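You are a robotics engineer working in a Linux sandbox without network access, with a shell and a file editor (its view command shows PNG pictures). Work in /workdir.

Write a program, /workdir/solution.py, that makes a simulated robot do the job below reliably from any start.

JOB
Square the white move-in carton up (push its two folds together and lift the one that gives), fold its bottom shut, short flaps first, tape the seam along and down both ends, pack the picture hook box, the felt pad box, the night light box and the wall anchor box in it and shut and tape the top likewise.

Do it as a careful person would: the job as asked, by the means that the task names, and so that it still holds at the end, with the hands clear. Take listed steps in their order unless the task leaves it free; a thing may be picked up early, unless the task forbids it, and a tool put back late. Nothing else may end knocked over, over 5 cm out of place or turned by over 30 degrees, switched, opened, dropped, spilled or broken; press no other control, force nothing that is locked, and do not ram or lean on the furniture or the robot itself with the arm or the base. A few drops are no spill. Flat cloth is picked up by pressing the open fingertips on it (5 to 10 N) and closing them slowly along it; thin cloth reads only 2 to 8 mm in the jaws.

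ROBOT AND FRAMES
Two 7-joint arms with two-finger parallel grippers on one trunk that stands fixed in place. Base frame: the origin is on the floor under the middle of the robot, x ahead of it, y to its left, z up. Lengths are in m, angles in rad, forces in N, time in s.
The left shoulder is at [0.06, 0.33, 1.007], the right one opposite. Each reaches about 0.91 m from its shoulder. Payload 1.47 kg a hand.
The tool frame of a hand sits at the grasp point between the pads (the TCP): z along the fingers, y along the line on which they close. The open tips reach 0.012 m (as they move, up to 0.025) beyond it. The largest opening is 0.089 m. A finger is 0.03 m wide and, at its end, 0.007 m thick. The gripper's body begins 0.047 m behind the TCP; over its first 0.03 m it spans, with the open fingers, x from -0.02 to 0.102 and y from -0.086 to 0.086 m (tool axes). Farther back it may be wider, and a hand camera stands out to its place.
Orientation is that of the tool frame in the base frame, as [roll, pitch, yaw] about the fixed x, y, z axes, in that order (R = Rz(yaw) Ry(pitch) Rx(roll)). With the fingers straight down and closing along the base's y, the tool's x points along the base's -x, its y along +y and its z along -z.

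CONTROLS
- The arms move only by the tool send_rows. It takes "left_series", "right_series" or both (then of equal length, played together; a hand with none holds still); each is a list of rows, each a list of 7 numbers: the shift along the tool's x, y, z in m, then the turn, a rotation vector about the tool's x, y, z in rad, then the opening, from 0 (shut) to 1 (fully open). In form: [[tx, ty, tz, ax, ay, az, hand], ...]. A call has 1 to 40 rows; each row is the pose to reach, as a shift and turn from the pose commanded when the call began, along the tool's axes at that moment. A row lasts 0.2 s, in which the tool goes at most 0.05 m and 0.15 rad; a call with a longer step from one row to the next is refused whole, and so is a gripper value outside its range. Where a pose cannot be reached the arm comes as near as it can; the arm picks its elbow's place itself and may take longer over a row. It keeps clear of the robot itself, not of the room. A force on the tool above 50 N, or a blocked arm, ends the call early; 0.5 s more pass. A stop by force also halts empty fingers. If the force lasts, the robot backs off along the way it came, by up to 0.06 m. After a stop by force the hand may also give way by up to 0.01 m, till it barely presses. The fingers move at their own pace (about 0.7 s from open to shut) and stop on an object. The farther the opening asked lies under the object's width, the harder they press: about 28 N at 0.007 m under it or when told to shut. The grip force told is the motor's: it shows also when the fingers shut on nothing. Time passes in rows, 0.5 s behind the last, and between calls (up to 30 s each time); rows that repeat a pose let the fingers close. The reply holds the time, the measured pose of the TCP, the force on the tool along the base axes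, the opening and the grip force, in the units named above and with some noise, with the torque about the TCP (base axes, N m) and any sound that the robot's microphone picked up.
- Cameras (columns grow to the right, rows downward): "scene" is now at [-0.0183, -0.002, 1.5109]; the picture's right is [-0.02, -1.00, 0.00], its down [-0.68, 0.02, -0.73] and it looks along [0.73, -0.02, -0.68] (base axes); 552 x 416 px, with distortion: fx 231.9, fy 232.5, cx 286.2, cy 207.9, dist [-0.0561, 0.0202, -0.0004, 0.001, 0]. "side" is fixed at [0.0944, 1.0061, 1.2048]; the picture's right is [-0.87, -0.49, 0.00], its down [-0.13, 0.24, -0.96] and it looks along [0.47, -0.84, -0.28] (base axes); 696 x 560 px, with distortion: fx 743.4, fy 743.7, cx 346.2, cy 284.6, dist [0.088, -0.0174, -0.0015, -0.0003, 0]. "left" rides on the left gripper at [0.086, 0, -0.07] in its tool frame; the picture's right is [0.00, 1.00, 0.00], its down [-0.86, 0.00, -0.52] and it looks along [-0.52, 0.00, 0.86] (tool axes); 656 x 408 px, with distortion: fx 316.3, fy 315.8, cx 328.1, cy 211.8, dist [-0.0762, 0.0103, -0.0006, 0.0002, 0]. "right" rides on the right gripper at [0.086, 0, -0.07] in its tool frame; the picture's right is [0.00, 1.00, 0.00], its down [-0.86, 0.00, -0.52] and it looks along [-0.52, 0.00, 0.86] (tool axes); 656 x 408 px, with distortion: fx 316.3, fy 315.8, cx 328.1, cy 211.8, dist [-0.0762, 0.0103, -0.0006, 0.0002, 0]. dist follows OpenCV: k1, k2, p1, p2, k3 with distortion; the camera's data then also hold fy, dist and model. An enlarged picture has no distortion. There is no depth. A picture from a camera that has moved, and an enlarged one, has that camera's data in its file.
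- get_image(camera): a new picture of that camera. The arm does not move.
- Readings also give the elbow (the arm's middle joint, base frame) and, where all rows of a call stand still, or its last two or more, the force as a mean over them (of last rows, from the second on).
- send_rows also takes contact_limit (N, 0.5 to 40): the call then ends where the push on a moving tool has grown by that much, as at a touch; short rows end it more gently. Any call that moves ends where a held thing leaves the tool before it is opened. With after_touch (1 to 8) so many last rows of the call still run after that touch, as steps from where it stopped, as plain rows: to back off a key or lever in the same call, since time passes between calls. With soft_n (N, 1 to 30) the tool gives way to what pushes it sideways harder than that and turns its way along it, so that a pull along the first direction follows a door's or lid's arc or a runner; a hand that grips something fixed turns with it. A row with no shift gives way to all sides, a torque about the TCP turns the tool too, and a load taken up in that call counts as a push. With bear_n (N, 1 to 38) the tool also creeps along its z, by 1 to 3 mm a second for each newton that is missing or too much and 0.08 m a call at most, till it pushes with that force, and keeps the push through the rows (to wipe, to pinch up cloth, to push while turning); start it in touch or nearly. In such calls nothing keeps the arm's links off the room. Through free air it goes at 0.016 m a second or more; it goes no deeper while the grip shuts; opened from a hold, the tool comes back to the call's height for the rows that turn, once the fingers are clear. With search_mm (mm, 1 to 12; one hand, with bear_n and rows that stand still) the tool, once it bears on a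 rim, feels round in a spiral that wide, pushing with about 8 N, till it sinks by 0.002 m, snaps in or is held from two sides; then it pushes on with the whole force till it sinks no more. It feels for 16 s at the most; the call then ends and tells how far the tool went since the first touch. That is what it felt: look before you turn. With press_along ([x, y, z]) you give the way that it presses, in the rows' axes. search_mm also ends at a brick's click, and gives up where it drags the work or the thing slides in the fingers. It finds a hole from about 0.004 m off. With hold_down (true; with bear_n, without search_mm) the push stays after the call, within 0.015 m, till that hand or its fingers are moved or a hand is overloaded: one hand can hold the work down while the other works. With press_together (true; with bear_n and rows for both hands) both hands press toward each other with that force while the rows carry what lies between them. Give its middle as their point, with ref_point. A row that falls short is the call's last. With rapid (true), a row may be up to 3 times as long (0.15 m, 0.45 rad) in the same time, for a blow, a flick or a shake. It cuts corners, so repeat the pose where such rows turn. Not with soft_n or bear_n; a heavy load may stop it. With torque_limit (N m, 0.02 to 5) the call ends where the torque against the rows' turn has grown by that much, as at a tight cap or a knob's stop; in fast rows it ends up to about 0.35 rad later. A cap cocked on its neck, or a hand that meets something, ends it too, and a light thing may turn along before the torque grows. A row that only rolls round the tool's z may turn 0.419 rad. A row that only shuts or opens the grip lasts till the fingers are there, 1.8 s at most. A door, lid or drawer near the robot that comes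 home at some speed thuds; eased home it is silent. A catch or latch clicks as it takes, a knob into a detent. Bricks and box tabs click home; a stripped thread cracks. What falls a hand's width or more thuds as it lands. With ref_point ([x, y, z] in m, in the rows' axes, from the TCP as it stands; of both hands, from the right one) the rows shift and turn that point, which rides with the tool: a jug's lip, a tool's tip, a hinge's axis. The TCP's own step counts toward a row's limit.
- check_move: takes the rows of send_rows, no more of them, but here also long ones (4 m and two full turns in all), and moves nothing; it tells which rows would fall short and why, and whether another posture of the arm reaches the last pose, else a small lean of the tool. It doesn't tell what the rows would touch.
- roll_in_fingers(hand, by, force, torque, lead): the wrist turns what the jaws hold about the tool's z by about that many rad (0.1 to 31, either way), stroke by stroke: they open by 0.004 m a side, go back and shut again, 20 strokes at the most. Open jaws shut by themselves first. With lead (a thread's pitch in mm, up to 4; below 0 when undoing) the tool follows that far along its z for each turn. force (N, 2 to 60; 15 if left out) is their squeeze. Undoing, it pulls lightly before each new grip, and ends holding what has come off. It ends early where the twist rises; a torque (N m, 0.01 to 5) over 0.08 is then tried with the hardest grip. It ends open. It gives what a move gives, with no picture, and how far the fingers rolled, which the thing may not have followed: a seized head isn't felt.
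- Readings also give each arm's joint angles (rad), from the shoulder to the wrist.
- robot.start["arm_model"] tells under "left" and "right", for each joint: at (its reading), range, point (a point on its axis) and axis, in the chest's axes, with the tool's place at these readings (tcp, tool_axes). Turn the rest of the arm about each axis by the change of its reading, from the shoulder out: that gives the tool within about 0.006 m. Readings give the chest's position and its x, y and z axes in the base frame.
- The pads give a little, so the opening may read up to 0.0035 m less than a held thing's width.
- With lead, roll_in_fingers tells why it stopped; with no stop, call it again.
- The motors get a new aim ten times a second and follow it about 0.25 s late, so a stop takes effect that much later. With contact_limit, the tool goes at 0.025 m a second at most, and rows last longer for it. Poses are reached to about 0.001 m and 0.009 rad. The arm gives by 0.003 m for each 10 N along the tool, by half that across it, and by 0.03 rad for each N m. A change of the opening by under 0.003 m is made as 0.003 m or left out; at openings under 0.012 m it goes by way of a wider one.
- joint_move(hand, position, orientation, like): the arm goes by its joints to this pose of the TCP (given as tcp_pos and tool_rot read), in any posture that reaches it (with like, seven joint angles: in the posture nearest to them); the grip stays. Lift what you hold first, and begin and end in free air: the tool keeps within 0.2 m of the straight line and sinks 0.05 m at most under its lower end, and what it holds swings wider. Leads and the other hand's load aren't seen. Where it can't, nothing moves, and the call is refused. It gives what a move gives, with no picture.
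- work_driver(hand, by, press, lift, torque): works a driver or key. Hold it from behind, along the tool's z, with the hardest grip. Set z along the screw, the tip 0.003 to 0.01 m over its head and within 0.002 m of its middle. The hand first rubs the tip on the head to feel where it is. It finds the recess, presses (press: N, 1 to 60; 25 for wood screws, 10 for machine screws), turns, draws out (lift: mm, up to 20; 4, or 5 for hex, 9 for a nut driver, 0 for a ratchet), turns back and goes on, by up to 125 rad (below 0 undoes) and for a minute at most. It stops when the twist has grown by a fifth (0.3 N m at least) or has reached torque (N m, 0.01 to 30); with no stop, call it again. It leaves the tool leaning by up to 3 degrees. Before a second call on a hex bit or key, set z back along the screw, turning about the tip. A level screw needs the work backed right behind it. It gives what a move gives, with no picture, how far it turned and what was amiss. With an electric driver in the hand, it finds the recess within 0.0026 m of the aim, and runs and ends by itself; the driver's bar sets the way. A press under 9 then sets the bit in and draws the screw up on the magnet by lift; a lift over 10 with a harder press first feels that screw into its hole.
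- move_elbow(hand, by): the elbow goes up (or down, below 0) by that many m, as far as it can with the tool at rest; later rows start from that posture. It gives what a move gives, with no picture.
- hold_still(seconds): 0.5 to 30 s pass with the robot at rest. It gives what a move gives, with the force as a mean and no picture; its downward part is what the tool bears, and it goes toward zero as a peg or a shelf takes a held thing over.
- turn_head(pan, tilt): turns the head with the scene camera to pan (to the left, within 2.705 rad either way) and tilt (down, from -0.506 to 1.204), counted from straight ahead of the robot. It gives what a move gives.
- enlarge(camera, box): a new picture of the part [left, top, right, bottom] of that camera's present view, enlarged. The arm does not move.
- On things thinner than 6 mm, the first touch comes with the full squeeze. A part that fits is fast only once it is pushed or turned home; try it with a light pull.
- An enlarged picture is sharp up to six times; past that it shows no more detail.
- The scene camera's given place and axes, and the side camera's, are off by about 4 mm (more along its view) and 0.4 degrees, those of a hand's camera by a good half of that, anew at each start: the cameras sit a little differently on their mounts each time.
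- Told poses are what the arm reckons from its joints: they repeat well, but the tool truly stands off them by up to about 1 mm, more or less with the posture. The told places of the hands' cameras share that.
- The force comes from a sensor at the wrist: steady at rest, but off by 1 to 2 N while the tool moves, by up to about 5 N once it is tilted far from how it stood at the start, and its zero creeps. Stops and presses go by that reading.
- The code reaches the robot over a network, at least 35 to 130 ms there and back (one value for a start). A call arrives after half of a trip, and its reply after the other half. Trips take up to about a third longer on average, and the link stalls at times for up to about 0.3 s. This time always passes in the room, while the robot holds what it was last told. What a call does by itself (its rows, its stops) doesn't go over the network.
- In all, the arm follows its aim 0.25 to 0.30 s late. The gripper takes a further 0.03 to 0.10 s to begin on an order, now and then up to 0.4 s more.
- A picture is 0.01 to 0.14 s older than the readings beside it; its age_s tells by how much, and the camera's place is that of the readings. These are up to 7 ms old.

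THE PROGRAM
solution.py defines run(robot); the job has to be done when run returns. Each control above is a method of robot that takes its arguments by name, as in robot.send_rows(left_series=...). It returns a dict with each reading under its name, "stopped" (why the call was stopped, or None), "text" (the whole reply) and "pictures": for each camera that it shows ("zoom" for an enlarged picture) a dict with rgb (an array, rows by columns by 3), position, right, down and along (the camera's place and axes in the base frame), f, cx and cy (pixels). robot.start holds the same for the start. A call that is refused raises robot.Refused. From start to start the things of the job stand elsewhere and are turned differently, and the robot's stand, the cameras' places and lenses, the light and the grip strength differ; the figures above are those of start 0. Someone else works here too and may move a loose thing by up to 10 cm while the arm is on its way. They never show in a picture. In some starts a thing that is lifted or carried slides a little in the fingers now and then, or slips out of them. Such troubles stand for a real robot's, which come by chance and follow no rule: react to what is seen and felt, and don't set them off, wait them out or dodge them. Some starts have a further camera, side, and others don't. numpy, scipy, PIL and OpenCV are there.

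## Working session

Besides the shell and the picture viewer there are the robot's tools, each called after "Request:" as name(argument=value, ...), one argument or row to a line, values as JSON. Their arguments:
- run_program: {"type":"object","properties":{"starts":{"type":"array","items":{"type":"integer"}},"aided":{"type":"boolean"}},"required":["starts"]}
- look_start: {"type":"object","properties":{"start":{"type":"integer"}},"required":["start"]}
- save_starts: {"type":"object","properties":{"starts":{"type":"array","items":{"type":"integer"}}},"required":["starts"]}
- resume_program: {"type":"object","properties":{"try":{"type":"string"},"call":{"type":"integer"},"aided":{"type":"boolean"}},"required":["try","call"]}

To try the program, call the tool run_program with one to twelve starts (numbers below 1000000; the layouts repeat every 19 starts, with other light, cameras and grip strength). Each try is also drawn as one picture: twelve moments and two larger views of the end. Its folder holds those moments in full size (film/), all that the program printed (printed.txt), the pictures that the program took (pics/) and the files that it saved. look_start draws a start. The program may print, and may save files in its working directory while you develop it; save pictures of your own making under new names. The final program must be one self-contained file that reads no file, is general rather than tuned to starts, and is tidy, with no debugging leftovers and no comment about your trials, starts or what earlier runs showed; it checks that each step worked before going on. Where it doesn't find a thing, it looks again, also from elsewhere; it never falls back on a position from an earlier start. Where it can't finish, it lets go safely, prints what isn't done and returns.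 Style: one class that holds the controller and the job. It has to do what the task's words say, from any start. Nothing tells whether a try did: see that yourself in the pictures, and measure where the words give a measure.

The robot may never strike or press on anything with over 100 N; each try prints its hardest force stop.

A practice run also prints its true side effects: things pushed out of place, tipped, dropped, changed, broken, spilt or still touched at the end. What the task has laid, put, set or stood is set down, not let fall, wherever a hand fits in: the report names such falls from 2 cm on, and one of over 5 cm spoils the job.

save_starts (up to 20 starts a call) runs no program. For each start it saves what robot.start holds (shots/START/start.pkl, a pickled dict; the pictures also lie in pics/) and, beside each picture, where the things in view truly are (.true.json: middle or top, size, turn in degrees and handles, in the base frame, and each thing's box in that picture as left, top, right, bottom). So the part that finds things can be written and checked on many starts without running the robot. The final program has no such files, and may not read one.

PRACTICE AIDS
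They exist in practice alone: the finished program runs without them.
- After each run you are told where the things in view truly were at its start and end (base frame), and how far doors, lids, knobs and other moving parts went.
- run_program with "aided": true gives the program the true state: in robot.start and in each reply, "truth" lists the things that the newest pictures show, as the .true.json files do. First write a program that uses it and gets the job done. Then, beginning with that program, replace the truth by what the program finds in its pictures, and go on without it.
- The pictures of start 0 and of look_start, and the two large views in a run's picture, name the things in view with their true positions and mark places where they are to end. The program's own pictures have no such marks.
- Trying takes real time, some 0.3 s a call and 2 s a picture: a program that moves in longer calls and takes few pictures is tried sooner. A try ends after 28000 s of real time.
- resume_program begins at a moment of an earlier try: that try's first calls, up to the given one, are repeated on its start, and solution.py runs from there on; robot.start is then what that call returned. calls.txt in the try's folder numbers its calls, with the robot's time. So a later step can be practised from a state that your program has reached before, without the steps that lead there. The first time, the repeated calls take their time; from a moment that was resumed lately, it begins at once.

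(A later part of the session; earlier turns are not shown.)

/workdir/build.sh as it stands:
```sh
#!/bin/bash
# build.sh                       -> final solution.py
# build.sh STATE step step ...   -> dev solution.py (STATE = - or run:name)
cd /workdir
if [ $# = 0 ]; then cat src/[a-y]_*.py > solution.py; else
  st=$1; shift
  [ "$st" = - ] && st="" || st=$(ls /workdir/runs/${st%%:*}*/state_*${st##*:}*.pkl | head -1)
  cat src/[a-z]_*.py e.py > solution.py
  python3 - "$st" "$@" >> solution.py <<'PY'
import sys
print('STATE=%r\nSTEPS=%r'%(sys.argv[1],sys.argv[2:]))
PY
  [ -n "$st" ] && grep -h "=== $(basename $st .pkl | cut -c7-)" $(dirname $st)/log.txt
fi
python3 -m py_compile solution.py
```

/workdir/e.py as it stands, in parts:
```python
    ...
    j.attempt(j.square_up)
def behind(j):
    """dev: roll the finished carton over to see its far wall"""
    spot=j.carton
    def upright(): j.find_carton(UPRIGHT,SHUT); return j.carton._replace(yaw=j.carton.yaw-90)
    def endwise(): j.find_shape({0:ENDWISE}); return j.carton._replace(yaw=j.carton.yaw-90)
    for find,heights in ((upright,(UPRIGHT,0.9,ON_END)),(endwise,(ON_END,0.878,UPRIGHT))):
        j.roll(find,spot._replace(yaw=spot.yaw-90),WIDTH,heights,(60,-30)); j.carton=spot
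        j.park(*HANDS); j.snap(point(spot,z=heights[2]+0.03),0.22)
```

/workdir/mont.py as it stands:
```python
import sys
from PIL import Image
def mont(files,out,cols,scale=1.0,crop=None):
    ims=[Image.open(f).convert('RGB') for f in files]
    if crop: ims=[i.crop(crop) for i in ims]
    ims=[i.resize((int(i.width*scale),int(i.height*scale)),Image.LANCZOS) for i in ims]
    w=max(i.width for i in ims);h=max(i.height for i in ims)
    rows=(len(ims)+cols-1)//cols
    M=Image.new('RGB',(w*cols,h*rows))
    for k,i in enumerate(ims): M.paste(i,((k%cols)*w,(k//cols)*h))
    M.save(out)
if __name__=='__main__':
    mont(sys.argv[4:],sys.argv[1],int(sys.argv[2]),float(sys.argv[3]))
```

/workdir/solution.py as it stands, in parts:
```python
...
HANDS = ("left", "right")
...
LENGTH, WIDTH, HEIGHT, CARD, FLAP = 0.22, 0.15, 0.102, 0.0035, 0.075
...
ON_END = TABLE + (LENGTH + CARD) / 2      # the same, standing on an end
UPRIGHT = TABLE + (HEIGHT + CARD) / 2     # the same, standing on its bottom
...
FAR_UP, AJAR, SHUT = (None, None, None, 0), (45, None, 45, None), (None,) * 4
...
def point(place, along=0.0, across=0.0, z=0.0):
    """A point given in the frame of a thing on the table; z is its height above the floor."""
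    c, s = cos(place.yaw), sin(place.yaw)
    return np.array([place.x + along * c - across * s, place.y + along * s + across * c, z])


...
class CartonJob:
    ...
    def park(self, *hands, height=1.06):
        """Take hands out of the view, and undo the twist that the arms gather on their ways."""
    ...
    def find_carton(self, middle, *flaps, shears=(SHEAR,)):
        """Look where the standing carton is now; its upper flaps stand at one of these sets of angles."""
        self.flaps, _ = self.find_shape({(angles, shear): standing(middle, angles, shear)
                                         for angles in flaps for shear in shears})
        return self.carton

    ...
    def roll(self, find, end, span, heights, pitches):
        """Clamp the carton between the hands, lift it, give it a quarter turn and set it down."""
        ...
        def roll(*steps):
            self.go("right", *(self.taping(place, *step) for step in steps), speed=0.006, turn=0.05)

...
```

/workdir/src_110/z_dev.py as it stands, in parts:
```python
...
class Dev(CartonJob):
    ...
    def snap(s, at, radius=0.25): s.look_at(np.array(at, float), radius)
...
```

View /workdir/v/a.png

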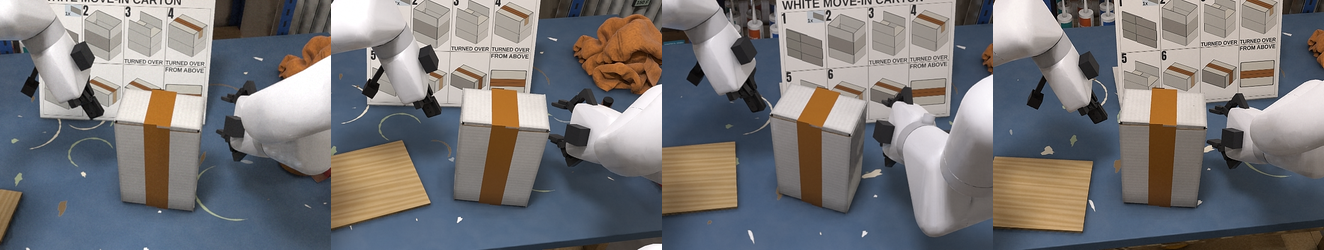

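```bash
cd /workdir; ls runs/113_start196 | head -30; grep -h "===" runs/113_start*/log.txt; cat src/z_*.py | head -120
```

```text
calls.txt
film
film.png
fit_001.png
fit_002.png
fit_003.png
fit_004.png
fit_005.png
fit_006.png
fit_007.png
fit_008.png
fit_009.png
fit_010.png
fit_011.png
fit_012.png
fit_013.png
fit_014.png
fit_015.png
fit_016.png
fit_017.png
fit_018.png
fit_019.png
fit_020.png
fit_021.png
fit_022.png
fit_023.png
fit_024.png
fit_025.png
fit_026.png
fit_027.png
=== s00 call 0 t=0 carton None L0.6,-0.4,-0.3,2.1,-0.1,1.4,-2.7 R1.5,-0.3,-0.9,2.1,-0.3,1.3,-2.5
=== s01 call 15 t=25 carton (0.6451,-0.1770,-107.3) L-0.7,-0.1,-0.0,1.8,-0.0,1.4,-0.8 R-0.7,-0.1,-0.1,1.8,-0.0,1.4,-0.8
=== s02 call 35 t=81 carton (0.6475,-0.1755,-106.3) L-0.5,0.9,0.7,0.9,0.3,1.8,-0.2 R-0.3,0.1,0.2,1.8,0.4,1.2,0.1
=== s03 call 47 t=116 carton (0.6300,-0.1500,-95.0) L0.1,0.6,0.4,1.1,0.3,1.3,1.8 R-0.2,0.3,0.0,1.5,0.5,1.4,1.4
=== s04 call 58 t=144 carton (0.6380,-0.1490,-13.5) L-0.5,-0.1,-0.2,1.8,-0.0,1.4,-0.8 R-0.8,-0.1,0.0,1.8,0.0,1.4,-0.8
=== s05 call 75 t=193 carton (0.6390,-0.1510,-14.2) L0.4,0.3,0.5,1.6,-0.3,0.9,-2.4 R-0.0,0.8,0.4,0.8,-0.3,1.3,0.6
=== s06 call 85 t=230 carton (0.6285,-0.1470,-14.9) L0.4,0.4,0.5,1.5,-0.3,0.9,-2.5 R-0.1,0.5,0.5,1.3,-0.3,1.1,0.7
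=== s07 call 181 t=400 carton (0.6320,-0.1456,-14.5) L-1.0,-0.1,0.2,1.8,0.0,1.4,-0.8 R-0.8,-0.1,0.0,1.8,0.0,1.4,-0.8
=== s08 call 182 t=400 carton (0.6320,-0.1456,-14.5) L-1.0,-0.1,0.2,1.8,0.0,1.4,-0.8 R-0.8,-0.1,0.0,1.8,0.0,1.4,-0.8
=== s09 call 203 t=451 carton (0.6300,-0.1500,-14.0) L0.0,0.9,0.6,0.9,-0.0,1.3,1.8 R-0.3,0.2,0.3,1.9,0.5,1.1,1.5
=== s10 call 222 t=504 carton (0.6280,-0.1480,-15.9) L-0.8,-0.1,-0.0,1.8,-0.0,1.4,-0.8 R-0.7,-0.1,-0.1,1.8,-0.0,1.4,-0.8
=== s11 call 247 t=557 carton (0.6225,-0.1515,-15.6) L-1.0,-0.1,0.3,1.8,0.0,1.4,-0.8 R-0.7,-0.1,-0.1,1.8,-0.0,1.4,-0.8
=== s12 call 273 t=609 carton (0.6240,-0.1520,-15.9) L-0.8,-0.1,0.0,1.8,0.0,1.4,-0.8 R-0.7,-0.1,-0.1,1.8,-0.0,1.4,-0.8
=== s13 call 297 t=657 carton (0.6230,-0.1520,-15.6) L-0.8,-0.1,0.0,1.8,0.0,1.4,-0.8 R-0.7,-0.1,-0.1,1.8,-0.0,1.4,-0.8
=== s14 call 321 t=706 carton (0.6230,-0.1520,-15.6) L-0.9,-0.1,0.2,1.8,0.0,1.4,-0.8 R-0.6,-0.1,-0.1,1.8,-0.0,1.4,-0.8
=== s15 call 440 t=921 carton (0.6339,-0.1540,-18.4) L-0.9,-0.1,0.2,1.8,0.0,1.4,-0.8 R-0.8,-0.1,0.0,1.8,0.0,1.4,-0.8
=== x16 call 441 t=921 carton (0.6339,-0.1540,-18.4) L-0.9,-0.1,0.2,1.8,0.0,1.4,-0.8 R-0.8,-0.1,0.0,1.8,0.0,1.4,-0.8
=== fail call 463 t=967 carton (0.7100,-0.1766,-17.4) L0.3,1.2,0.5,0.4,0.0,1.5,1.7 R-0.2,0.2,0.3,2.1,2.8,0.3,-1.1
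=== s00 call 0 t=0 carton None L0.1,0.1,0.4,1.8,-0.0,1.3,-2.6 R1.1,-0.5,-0.8,2.1,-0.4,1.4,-2.8
=== s01 call 14 t=21 carton (0.5893,-0.3541,-89.9) L-0.6,-0.1,-0.1,1.8,-0.0,1.4,-0.8 R-0.7,-0.1,-0.1,1.8,-0.0,1.4,-0.8
=== s02 call 53 t=108 carton (0.4650,-0.3754,-89.4) L-1.4,1.1,1.9,2.4,-0.4,0.7,0.8 R-0.6,0.0,0.0,1.9,0.3,1.5,-0.7
=== s03 call 66 t=145 carton (0.5500,-0.3000,-85.0) L0.0,0.5,0.9,1.5,-0.0,1.0,2.4 R-0.6,0.3,0.2,1.4,0.3,1.6,1.0
=== s04 call 78 t=175 carton (0.5710,-0.2900,-14.2) L-0.8,-0.1,0.0,1.8,0.0,1.4,-0.8 R-1.0,-0.1,0.2,1.8,0.0,1.4,-0.8
=== s05 call 95 t=222 carton (0.5710,-0.2900,-14.2) L0.5,0.6,0.8,1.2,-0.7,1.2,-2.0 R-0.4,0.4,0.5,1.4,-0.2,1.1,0.4
=== s06 call 105 t=260 carton (0.5590,-0.2875,-15.4) L0.6,0.8,0.8,1.1,-0.7,1.2,-2.1 R-0.4,0.2,0.4,1.8,-0.0,1.0,0.3
=== s07 call 208 t=441 carton (0.5620,-0.2830,-14.7) L-0.8,-0.1,0.0,1.8,-0.0,1.4,-0.8 R-0.9,-0.1,0.1,1.8,0.0,1.4,-0.8
=== s08 call 209 t=441 carton (0.5620,-0.2830,-14.7) L-0.8,-0.1,0.0,1.8,-0.0,1.4,-0.8 R-0.9,-0.1,0.1,1.8,0.0,1.4,-0.8
=== s09 call 234 t=501 carton (0.5400,-0.2800,-14.0) L0.2,0.8,0.6,1.2,0.0,1.1,2.0 R-0.7,-0.0,0.3,2.1,0.5,1.2,1.2
=== s10 call 254 t=559 carton (0.5380,-0.2775,-14.0) L-0.8,-0.1,-0.0,1.8,0.0,1.4,-0.8 R-0.8,-0.1,0.1,1.8,0.0,1.4,-0.8
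=== s11 call 278 t=612 carton (0.5395,-0.2815,-13.8) L-0.5,-0.1,-0.2,1.8,-0.0,1.4,-0.8 R-0.8,-0.1,0.1,1.8,0.0,1.4,-0.8
=== s12 call 304 t=663 carton (0.5380,-0.2810,-13.8) L-0.4,-0.1,-0.3,1.8,-0.0,1.4,-0.7 R-0.8,-0.1,0.1,1.8,0.0,1.4,-0.8
=== s13 call 329 t=711 carton (0.5380,-0.2810,-13.8) L-0.7,-0.1,-0.1,1.8,-0.0,1.4,-0.8 R-0.8,-0.1,0.1,1.8,0.0,1.4,-0.8
=== s14 call 355 t=763 carton (0.5385,-0.2815,-13.8) L-0.5,-0.1,-0.2,1.8,-0.0,1.4,-0.7 R-0.8,-0.1,0.1,1.8,0.0,1.4,-0.8
=== s15 call 482 t=979 carton (0.5605,-0.2845,-14.5) L-0.6,-0.1,-0.2,1.8,-0.0,1.4,-0.8 R-0.9,-0.1,0.2,1.8,0.0,1.4,-0.8
=== x16 call 483 t=979 carton (0.5605,-0.2845,-14.5) L-0.6,-0.1,-0.2,1.8,-0.0,1.4,-0.8 R-0.9,-0.1,0.2,1.8,0.0,1.4,-0.8
=== fail call 505 t=1023 carton (0.6289,-0.3000,-14.8) L0.5,1.3,0.4,0.3,0.1,1.4,1.9 R-0.7,0.1,0.4,2.4,2.2,0.6,-0.8
=== s00 call 0 t=0 carton None L-0.1,0.1,-0.5,1.7,0.1,1.3,2.5 R1.4,-0.6,-0.8,2.2,-0.4,1.4,-2.4
=== s01 call 15 t=22 carton (0.5921,-0.3532,-89.8) L-0.7,-0.1,-0.0,1.8,-0.0,1.4,-0.8 R-0.7,-0.1,-0.1,1.8,-0.0,1.4,-0.8
=== s02 call 47 t=95 carton (0.5784,-0.3407,-91.2) L-1.2,0.8,1.6,2.0,-0.0,0.9,0.3 R-0.5,0.3,0.1,1.6,0.3,1.5,-0.5
=== s03 call 61 t=143 carton (0.6000,-0.1200,-90.0) L-0.3,0.4,0.7,1.5,0.2,1.1,1.9 R-0.3,0.2,0.1,1.6,0.4,1.4,1.4
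=== s04 call 72 t=170 carton (0.6115,-0.1195,-22.7) L-0.9,-0.1,0.1,1.8,0.0,1.4,-0.8 R-0.9,-0.1,0.1,1.8,0.0,1.4,-0.8
=== s05 call 89 t=217 carton (0.6115,-0.1185,-22.7) L0.1,0.1,0.7,1.9,-0.1,0.9,-2.7 R-0.1,0.6,0.5,1.1,-0.4,1.2,0.8
=== s06 call 99 t=254 carton (0.6055,-0.1135,-22.7) L0.1,0.2,0.7,1.7,-0.2,0.9,-2.7 R-0.2,0.4,0.6,1.4,-0.4,1.1,0.9
=== s07 call 198 t=422 carton (0.6095,-0.1085,-23.2) L-0.8,-0.1,-0.0,1.8,-0.0,1.4,-0.8 R-0.7,-0.1,-0.0,1.8,-0.0,1.4,-0.8
=== s08 call 199 t=422 carton (0.6095,-0.1085,-23.2) L-0.8,-0.1,-0.0,1.8,-0.0,1.4,-0.8 R-0.7,-0.1,-0.0,1.8,-0.0,1.4,-0.8
=== s09 call 222 t=473 carton (0.6000,-0.1300,-22.0) L0.1,0.8,0.4,0.9,0.2,1.4,1.6 R-1.6,-0.3,1.4,2.1,0.9,1.1,1.4
=== s10 call 241 t=526 carton (0.6030,-0.1245,-24.1) L-0.8,-0.1,0.0,1.8,-0.0,1.4,-0.8 R-0.8,-0.1,0.0,1.8,0.0,1.4,-0.8
=== s11 call 265 t=573 carton (0.6015,-0.1235,-23.9) L-0.6,-0.1,-0.1,1.8,-0.0,1.4,-0.8 R-0.8,-0.1,0.0,1.8,0.0,1.4,-0.8
=== s12 call 290 t=623 carton (0.6035,-0.1240,-24.1) L-0.6,-0.1,-0.1,1.8,-0.0,1.4,-0.8 R-0.8,-0.1,0.0,1.8,0.0,1.4,-0.8
=== s13 call 315 t=671 carton (0.6035,-0.1240,-24.1) L-0.6,-0.1,-0.1,1.8,-0.0,1.4,-0.8 R-0.8,-0.1,0.0,1.8,0.0,1.4,-0.8
=== s14 call 339 t=719 carton (0.6025,-0.1240,-23.9) L-0.6,-0.1,-0.1,1.8,-0.0,1.4,-0.8 R-0.8,-0.1,0.0,1.8,0.0,1.4,-0.8
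=== s15 call 462 t=930 carton (0.6150,-0.1277,-27.0) L-0.6,-0.1,-0.1,1.8,-0.0,1.4,-0.8 R-0.8,-0.1,0.0,1.8,0.0,1.4,-0.8
=== x16 call 463 t=930 carton (0.6150,-0.1277,-27.0) L-0.6,-0.1,-0.1,1.8,-0.0,1.4,-0.8 R-0.8,-0.1,0.0,1.8,0.0,1.4,-0.8
=== fail call 484 t=973 carton (0.6865,-0.1517,-25.7) L0.3,1.2,0.3,0.4,0.2,1.6,1.5 R0.6,0.4,-0.5,2.5,-0.0,-0.8,2.0
=== s00 call 0 t=0 carton None L-0.5,-0.3,-0.0,2.0,-0.0,1.4,2.6 R1.5,-0.9,-0.9,2.1,-0.6,1.6,-2.4
=== s01 call 15 t=23 carton (0.7121,-0.2741,89.8) L-0.7,-0.1,-0.0,1.8,-0.0,1.4,-0.8 R-0.7,-0.1,-0.1,1.8,-0.0,1.4,-0.8
=== s02 call 46 t=97 carton (0.5648,-0.2169,90.2) L0.1,0.4,0.6,1.5,0.1,1.1,0.6 R-1.0,0.8,0.1,0.8,0.5,2.2,-0.7
=== s03 call 59 t=132 carton (0.6300,-0.1700,-80.0) L-0.1,0.3,0.6,1.6,0.2,1.0,2.1 R-0.7,0.1,0.5,2.0,1.0,0.8,0.4
=== s04 call 71 t=160 carton (0.6365,-0.1750,-14.2) L-0.6,-0.1,-0.1,1.8,-0.0,1.4,-0.8 R-0.7,-0.1,-0.0,1.8,-0.0,1.4,-0.8
=== s05 call 89 t=211 carton (0.6370,-0.1735,-13.3) L0.4,0.3,0.6,1.6,-0.3,1.0,-2.3 R0.0,0.7,0.3,0.9,-0.2,1.3,0.5
=== s06 call 99 t=248 carton (0.6320,-0.1720,-14.7) L0.4,0.5,0.6,1.4,-0.4,1.0,-2.4 R-0.1,0.5,0.4,1.3,-0.2,1.1,0.6
=== s07 call 200 t=421 carton (0.6380,-0.1780,-14.0) L-1.0,-0.1,0.3,1.9,0.0,1.4,-0.8 R-0.9,-0.1,0.1,1.9,0.0,1.4,-0.8
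=== s08 call 201 t=421 carton (0.6380,-0.1780,-14.0) L-1.0,-0.1,0.3,1.9,0.0,1.4,-0.8 R-0.9,-0.1,0.1,1.9,0.0,1.4,-0.8
=== s09 call 226 t=478 carton (0.6200,-0.1600,-10.0) L-0.0,0.8,0.7,1.2,-0.0,1.2,1.9 R-0.5,0.2,0.4,1.8,0.4,1.1,1.5
=== s10 call 245 t=531 carton (0.6205,-0.1635,-10.0) L-0.8,-0.1,0.0,1.8,0.0,1.4,-0.8 R-0.8,-0.1,-0.0,1.8,-0.0,1.4,-0.8
=== s11 call 269 t=580 carton (0.6180,-0.1665,-9.8) L-0.5,-0.1,-0.2,1.8,-0.0,1.4,-0.7 R-0.8,-0.1,-0.0,1.8,-0.0,1.4,-0.8
=== s12 call 293 t=630 carton (0.6190,-0.1675,-9.3) L-0.4,-0.1,-0.3,1.8,-0.0,1.4,-0.7 R-0.8,-0.1,-0.0,1.8,-0.0,1.4,-0.8
=== s13 call 318 t=679 carton (0.6190,-0.1670,-9.5) L-0.7,-0.1,-0.1,1.8,-0.0,1.4,-0.8 R-0.8,-0.1,-0.0,1.8,-0.0,1.4,-0.8
=== s14 call 343 t=728 carton (0.6190,-0.1665,-9.8) L-0.5,-0.1,-0.3,1.8,-0.0,1.4,-0.7 R-0.8,-0.1,-0.0,1.8,-0.0,1.4,-0.8
=== s15 call 475 t=954 carton (0.6299,-0.1705,-12.1) L-0.6,-0.1,-0.2,1.8,-0.0,1.4,-0.7 R-0.9,-0.1,0.1,1.8,0.0,1.4,-0.8
=== x16 call 476 t=954 carton (0.6299,-0.1705,-12.1) L-0.6,-0.1,-0.2,1.8,-0.0,1.4,-0.7 R-0.9,-0.1,0.1,1.8,0.0,1.4,-0.8
=== fail call 497 t=996 carton (0.7074,-0.1797,-7.9) L0.3,1.2,0.3,0.4,0.2,1.4,1.8 R-0.5,0.5,0.6,2.1,2.5,0.4,-1.1


import pickle, json, time, traceback, os
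from PIL import Image
np.set_printoptions(precision=4, suppress=True, linewidth=220)
LOG = open('log.txt', 'w')
def log(*a): LOG.write(' '.join(map(str, a)) + '\n'); LOG.flush()
def P(p): return '(%.4f,%.4f,%.1f)' % tuple(p) if p is not None else None
_fit = fit_edges
FITS = []
def fit_edges(picture, edges, guess, shift, turn):
    t = time.time(); r = _fit(picture, edges, guess, shift, turn)
    im = np.ascontiguousarray(picture['rgb']).copy()
    for a, b in edges:
        for k in np.linspace(0, 1, max(2, int(np.linalg.norm(b - a) / 0.008))):
            u = project(picture, placed(r[0], a + (b - a) * k)); cv2.circle(im, (int(u[0] * 16), int(u[1] * 16)), 14, (255, 0, 255), -1, cv2.LINE_AA, 4)
    FITS.append(1); Image.fromarray(im).save('fit_%03d.png' % len(FITS))
    log('  fit', len(FITS), P(guess), '->', P(r[0]), 'seen %.2f' % r[1], '%.1fs' % (time.time() - t))
    return r
class Dev(CartonJob):
    def __init__(s, robot):
        s.lastf = {h: 0 for h in HANDS}; s.n = 0; s.T = {}; s.said = {}
        super().__init__(robot); s.truth(robot.start)
    def truth(s, r):
        s.cur = {t['name'].replace('white move-in carton', 'C').strip(): t for t in r.get('truth') or []}
        s.T.update(s.cur)
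    def state(s):
        o = []
        for n, t in sorted(s.cur.items()):
            if 'now' in t:
                if n.endswith(('back wall', 'right wall')): continue
                k = ''.join(w[0] if w != 'back' else 'k' for w in n.split()[1:]); v = '%d' % round(t['now'])
            elif 'gun' in n and s.held['right']:
                p = s.pose('right'); A = np.diag([1, -1, -1]) @ s.first_hold.axes @ p.axes.T; c = A @ (np.array(t['centre']) - p.at); h = A @ (np.array(t['centre']) - t['handles'][0])
                k = 'inhand'; v = '%d,%d,%d/%d' % (*np.round(c * 500) * 2, round(math.degrees(math.atan2(h[2], h[0]))))
            elif 'centre' in t: k = n.split()[-2 if 'box' in n else -1][:4]; v = '%s/%d/%d' % (','.join('%.3f' % x for x in t['centre']), t.get('yaw', 0), t.get('tilt', 0))
            else: continue
            if s.said.get(k, '0') != v: o.append(k + '=' + v); s.said[k] = v
        return ' '.join(o)
    def call(s, control, **a):
        r = super().call(control, **a); s.n += 1; s.truth(r)
        if 'left_tcp_pos' in r and control not in ('enlarge', 'get_image'):
            hs = [h for h in HANDS if h + '_series' in a or a.get('hand') == h or np.linalg.norm(s.force(h) - s.lastf[h]) > 2.5]
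            for h in hs: s.lastf[h] = s.force(h)
            extra = [l[:150] for l in r['text'].split('\n') if not l.startswith(('clock', 'left_', 'right_', 'chest', 'head', 'left joints', 'right joints', 'stops so far'))]
            extra = ['TOUCH' if 'as much as was asked' in e else e for e in extra]
            if control == 'joint_move': extra.append('JOINTMOVE')
            for h in hs:
                q = r[h + '_joint angles']
                if abs(q[4]) > 1.9 or q[5] < 0.45 or os.environ.get('Q') or getattr(s, 'showq', 0): extra.append('Q' + h[0].upper() + ','.join('%.1f' % x for x in q))
            log(s.n, *['%s%s F%s%s' % (h[0].upper(), ','.join('%.3f' % x for x in r[h + '_tcp_pos']), ','.join('%.1f' % x for x in s.force(h)), ' w%.4f' % r[h + '_width'] if r[h + '_finger_force'] > 3 and r[h + '_width'] > 0.001 else '') for h in hs], *extra, '|', s.state())
        else:
            st = s.state()
            if st: log(s.n, control, '|', st)
        return r
    def withdraw(s):
        log('  where', *[l.split(', in ')[-1] + ':' + l.split('line ')[1].split(',')[0] for l in traceback.format_exc().split('\n') if 'File' in l]); s.save('trouble%d' % s.n); super().withdraw()
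    def correct_sight(s, seen, true):
        super().correct_sight(seen, true); log('  sight', true - seen, s.sight_error)
    def err(s, place):
        t = s.cur.get('C'); lw = s.T.get('C left wall', {}).get('now', 90); err = ''
        if t and t.get('tilt', 0) > 80 and 'centre' in t:
            yaw = wrap(t['yaw'], 180); up = t['centre'][2] < 0.83; off = heading(t['yaw'] + (-lw if up else lw)) * 0.075
            c = np.array(t['centre']) + off; a, b = local(Place(c[0], c[1], yaw), point(place)); err = 'ERR %.0f,%.0f,%.1f' % (a * 1000, b * 1000, wrap(place.yaw - yaw, 180))
        return 'lw=%d ' % lw + err
    def find_shape(s, shapes):
        name = super().find_shape(shapes); log('  found', str(name).replace('None', '-').replace(' ', ''), P(s.carton), s.err(s.carton)); return name
    def glimpse(s, shape, shift, turn):
        r = super().glimpse(shape, shift, turn)
        if turn: log('  note glimpse', P(r), s.err(r) if r else '')
        return r
    def stays_put(s):
        r = super().stays_put()
        if not r: log('  note MOVED?')
        return r
    def find_slip(s):
        r = super().find_slip()
        if s.held['right']: log('  note slip', np.round((r - s.first_slip) * [1000, 57.3], 1))
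        else: log('  note pitch %.0f grip %.1f' % (math.degrees(math.acos(min(1, -s.first_hold.axes[2, 2]))), s.reply['right_finger_force']))
        return r
    def find_fallen_gun(s):
        r = super().find_fallen_gun(); g = s.T.get('red tape gun'); log('  note fallen', r[0], P(r[1]), g and (g['centre'], g.get('yaw'), g.get('tilt'), 'handle off %s' % np.round(1000 * (np.array(g['handles'][0]) - joined(joined(lying_pose(r[1]), resting(*r[0])), Pose(np.array([-0.129, -0.0255, 0.769]), np.eye(3))).at)))); return r
    def fit_box(s, *a):
        r = super().fit_box(*a); s.lastbox = r[0]; return r
    def note(s, *a): log('  note', *a)
    def best_spot(s, wish, yaws, zones, foot, poses, swept=None, butt=None):
        r = super().best_spot(wish, yaws, zones, foot, poses, swept, butt)
        if butt is not None: log('  note butt %.3f' % np.linalg.norm(placed(r, butt) - SHOULDERS['right']))
        log('  spot', P(wish), '->', P(r), 'room %.3f foot %.3f reach' % (s.room(placed(r, zones)[None])[0], placed(r, foot)[:, 0].min() - s.table_edge), np.round([spare_reach(h, p) for h, p in poses(r)], 3))
        im = np.repeat(np.clip(128 + s.clearance * 1500, 0, 255).astype(np.uint8)[..., None], 3, 2); im[s.clearance < 0] = (200, 0, 0)
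        for q in ((placed(r, zones)[:, :2] - MAP_CORNER) / MAP_CELL).astype(int): im[q[0], q[1]] = (0, 0, 255)
        im[int((s.table_edge - MAP_CORNER[0]) / MAP_CELL)] = (0, 255, 0)
        Image.fromarray(im[::-1, ::-1]).save('spot_%03d.png' % s.n)
        return r
    def save(s, name):
        d = {k: v for k, v in s.__dict__.items() if k != 'robot' and not callable(v)}
        pickle.dump(json.loads('{}') or freeze(d), open('state_%s.pkl' % name, 'wb')); log('=== %s call %d t=%.0f carton %s' % (name, s.n, s.reply['clock'], P(s.carton)), *[h[0].upper() + ','.join('%.1f' % q for q in s.reply[h + '_joint angles']) for h in HANDS])
    def load(s, path):
        s.__dict__.update(thaw(pickle.load(open(path, 'rb')))); s.reply = dict(s.reply, **{k: v for k, v in s.robot.start.items() if k.startswith(('left_', 'right_'))}); s.said = {}
    def snap(s, at, radius=0.25): s.look_at(np.array(at, float), radius)
def freeze(o):
    if o is GUN: return {'__gun': 1}
    if isinstance(o, (Pose, Place, Box, Shape)): return {'__nt': type(o).__name__, 'v': [freeze(x) for x in o]}
    if isinstance(o, dict): return {k: freeze(v) for k, v in o.items()}
    if isinstance(o, (list, tuple)): return type(o)(freeze(x) for x in o)
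    return o
def thaw(o):
    if isinstance(o, dict) and '__gun' in o: return GUN
    if isinstance(o, dict): return globals()[o['__nt']](*[thaw(x) for x in o['v']]) if '__nt' in o else {k: thaw(v) for k, v in o.items()}
    if isinstance(o, (list, tuple)): return type(o)(thaw(x) for x in o)
    return o
def print(*a): log('!!', *a)
def run(robot):
    j = Dev(robot)
    if STATE: j.load(STATE)
    todo = [s for _, steps in j.stages() for s in steps]
    steps = []
    for s in STEPS:
        m = re.fullmatch(r'(\d*):(\d*)(!?)', s)
        steps += [(i, todo[i], m.group(3)) for i in range(int(m.group(1) or 0), int(m.group(2) or len(todo)))] if m else [(None, s, '!')]
```

```bash
cd /workdir; python3 - <<'E'
s=open('e.py').read()
i=s.index('def behind(j):')
s=s[:i]+'''def behind(j):
    """dev: roll the finished carton toward the robot, so that its far wall faces up"""
    spot=j.carton
    def upright(): j.find_carton(UPRIGHT,SHUT); return j.carton._replace(yaw=j.carton.yaw-90)
    j.roll(upright,spot._replace(yaw=spot.yaw-90),WIDTH,(UPRIGHT,0.9,ON_END),(-30,60)); j.carton=spot
    j.park(*HANDS); j.snap(point(spot,z=ON_END+0.06),0.16)
'''
open('e.py','w').write(s)
E
./build.sh 113_start196:x16 "behind(j)"; sed -n 120,140p src/z_*.py; tail -2 solution.py
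```

```text
=== x16 call 441 t=921 carton (0.6339,-0.1540,-18.4) L-0.9,-0.1,0.2,1.8,0.0,1.4,-0.8 R-0.8,-0.1,0.0,1.8,0.0,1.4,-0.8
        steps += [(i, todo[i], m.group(3)) for i in range(int(m.group(1) or 0), int(m.group(2) or len(todo)))] if m else [(None, s, '!')]
    try:
        for k, (i, step, once) in enumerate(steps):
            if i is None:
                j.save('x%d' % k); exec(step if '(' in step else 'j.%s()' % step, dict(globals(), j=j))
            else:
                j.save('s%02d' % i); step() if once else j.attempt(step)
        j.save('end')
    except Exception:
        log(*[l.strip()[-70:] for l in traceback.format_exc().split('\n')[1:] if 'File' in l][2:], traceback.format_exc().split('\n')[-2]); j.save('fail')
        if j.carton: j.snap(point(j.carton, z=0.85), 0.35)
STATE='/workdir/runs/113_start196/state_x16.pkl'
STEPS=['behind(j)']
```

Request:
resume_program(
  try="113_start196",
  call=441,
  aided=true,
)

```text
start 196: the program ran to its end; ended at 959 s after 18 calls; force stops 0; side effects: none; picture: runs/114_start196/film.png
truly, at the start (base frame, m): white move-in carton middle [0.666, -0.107, 0.742], turned -107.0 degrees; picture hook box middle [0.506, 0.244, 0.766], turned -17.0 degrees; white move-in carton inside top [0.624, -0.094, 0.818], turned -107.0 degrees; felt pad box middle [0.617, 0.21, 0.763], turned -17.0 degrees; night light box middle [0.536, 0.34, 0.768], turned -17.0 degrees; wall anchor box middle [0.647, 0.305, 0.765], turned -17.0 degrees; white move-in carton back bottom flap middle [0.537, -0.224, 0.751], turned to 0.0 degrees (shut 90.0, open 0.0); white move-in carton right bottom flap middle [0.531, -0.259, 0.744], turned to -0.0 degrees (shut 90.0, open 0.0); white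 move-in carton front bottom flap middle [0.581, -0.081, 0.742], turned to 0.0 degrees (shut 90.0, open 0.0); white move-in carton left bottom flap middle [0.595, -0.048, 0.748], turned to 0.0 degrees (shut 90.0, open 0.0); white move-in carton back wall middle [0.622, -0.25, 0.751], turned to 178.0 degrees (shut 90.0, open 0.0); white move-in carton left wall middle [0.677, -0.073, 0.748], turned to 2.0 degrees (shut 90.0, open 0.0); spares board middle [0.577, 0.275, 0.744], turned -17.0 degrees; white move-in carton back top flap middle [0.707, -0.276, 0.751], turned to 0.0 degrees (shut 90.0, open 0.0); white move-in carton front top flap middle [0.751, -0.133, 0.742], turned to 0.0 degrees (shut 90.0, open 0.0); white move-in carton left top flap middle [0.758, -0.098, 0.748], turned to 0.0 degrees (shut 90.0, open 0.0)
truly, at the end (base frame, m): white move-in carton middle [0.61, -0.228, 0.853], turned 71.0 degrees; picture hook box middle [0.649, -0.179, 0.832], turned -110.0 degrees; white move-in carton inside top [0.678, -0.17, 0.857], turned 71.0 degrees; felt pad box middle [0.657, -0.188, 0.767], turned -109.0 degrees; night light box middle [0.612, -0.164, 0.823], turned -110.0 degrees; wall anchor box middle [0.63, -0.173, 0.768], turned -109.0 degrees; red tape gun middle [0.651, -0.518, 0.769], turned 20.0 degrees
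truly, parts that move: white move-in carton back bottom flap turns from 90 (shut) to 0 (open) degrees: 0 at the start, -1.5 to 90.4 on the way, 90 at the end; white move-in carton right bottom flap turns from 90 (shut) to 0 (open) degrees: -0 at the start, -0 to 151.9 on the way, 89.7 at the end; white move-in carton front bottom flap turns from 90 (shut) to 0 (open) degrees: 0 at the start, 0 to 90.4 on the way, 90 at the end; white move-in carton left bottom flap turns from 90 (shut) to 0 (open) degrees: 0 at the start, 0 to 156.3 on the way, 89.7 at the end; white move-in carton back wall turns from 90 (shut) to 0 (open) degrees: 178 at the start, 45 to 178 on the way, 92.5 at the end; white move-in carton left wall turns from 90 (shut) to 0 (open) degrees: 2 at the start, 2 to 135 on the way, 87.5 at the end; white move-in carton back top flap turns from 90 (shut) to 0 (open) degrees: 0 at the start, -58.8 to 90.9 on the way, 90.2 at the end; white move-in carton front top flap turns from 90 (shut) to 0 (open) degrees: 0 at the start, -108.7 to 90.3 on the way, 90.2 at the end
```

```bash
cd /workdir; ./build.sh; cmp solution.py v/final_110.py && echo restored; tail -n 8 runs/114_start196/log.txt; python3 mont.py v/a.png 1 1.0 $(ls runs/114_start196/pics/*zoom.png | tail -1)
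```

```text
restored
452 L0.674,-0.036,0.866 F0.1,0.1,-0.1 R0.583,-0.268,0.858 F-0.2,0.0,0.0 QR0.6,0.2,-0.5,2.4,2.9,0.6,-1.1 | C=0.610,-0.228,0.853/71/88 pad=0.657,-0.188,0.767/-109/90 ligh=0.612,-0.164,0.823/-110/116 hook=0.649,-0.179,0.832/-110/123 anch=0.630,-0.173,0.768/-109/90
453 L0.644,-0.002,1.037 F-0.1,0.3,-0.1 R0.580,-0.282,1.031 F0.1,-0.3,-0.2 QR1.7,-0.6,-1.2,2.2,1.9,-0.5,-0.3 | 
454 L0.394,0.604,1.078 F0.1,-0.1,0.4 R0.401,-0.602,1.078 F0.1,-0.2,0.7 right hand out of reach, approached as far as the arm can: row 18 (row 18: joint 6, 7 at its end (1 is at the shoulder); short by 0.022 m and 0.105 ra QR1.7,-0.8,-1.6,1.3,2.4,-1.7,-3.1 | 
455 L0.380,0.641,1.080 F0.1,-0.1,0.1 JOINTMOVE | 
456 L0.380,0.639,1.080 F0.4,0.0,0.0 | 
457 R0.380,-0.640,1.080 F0.0,-0.5,0.0 JOINTMOVE | 
458 R0.380,-0.639,1.080 F0.3,-0.4,0.3 | 
=== end call 459 t=959 carton (0.6339,-0.1540,-18.4) L-0.8,-0.1,0.1,1.8,0.0,1.4,-0.8 R-0.7,-0.1,-0.1,1.8,-0.0,1.4,-0.8
```

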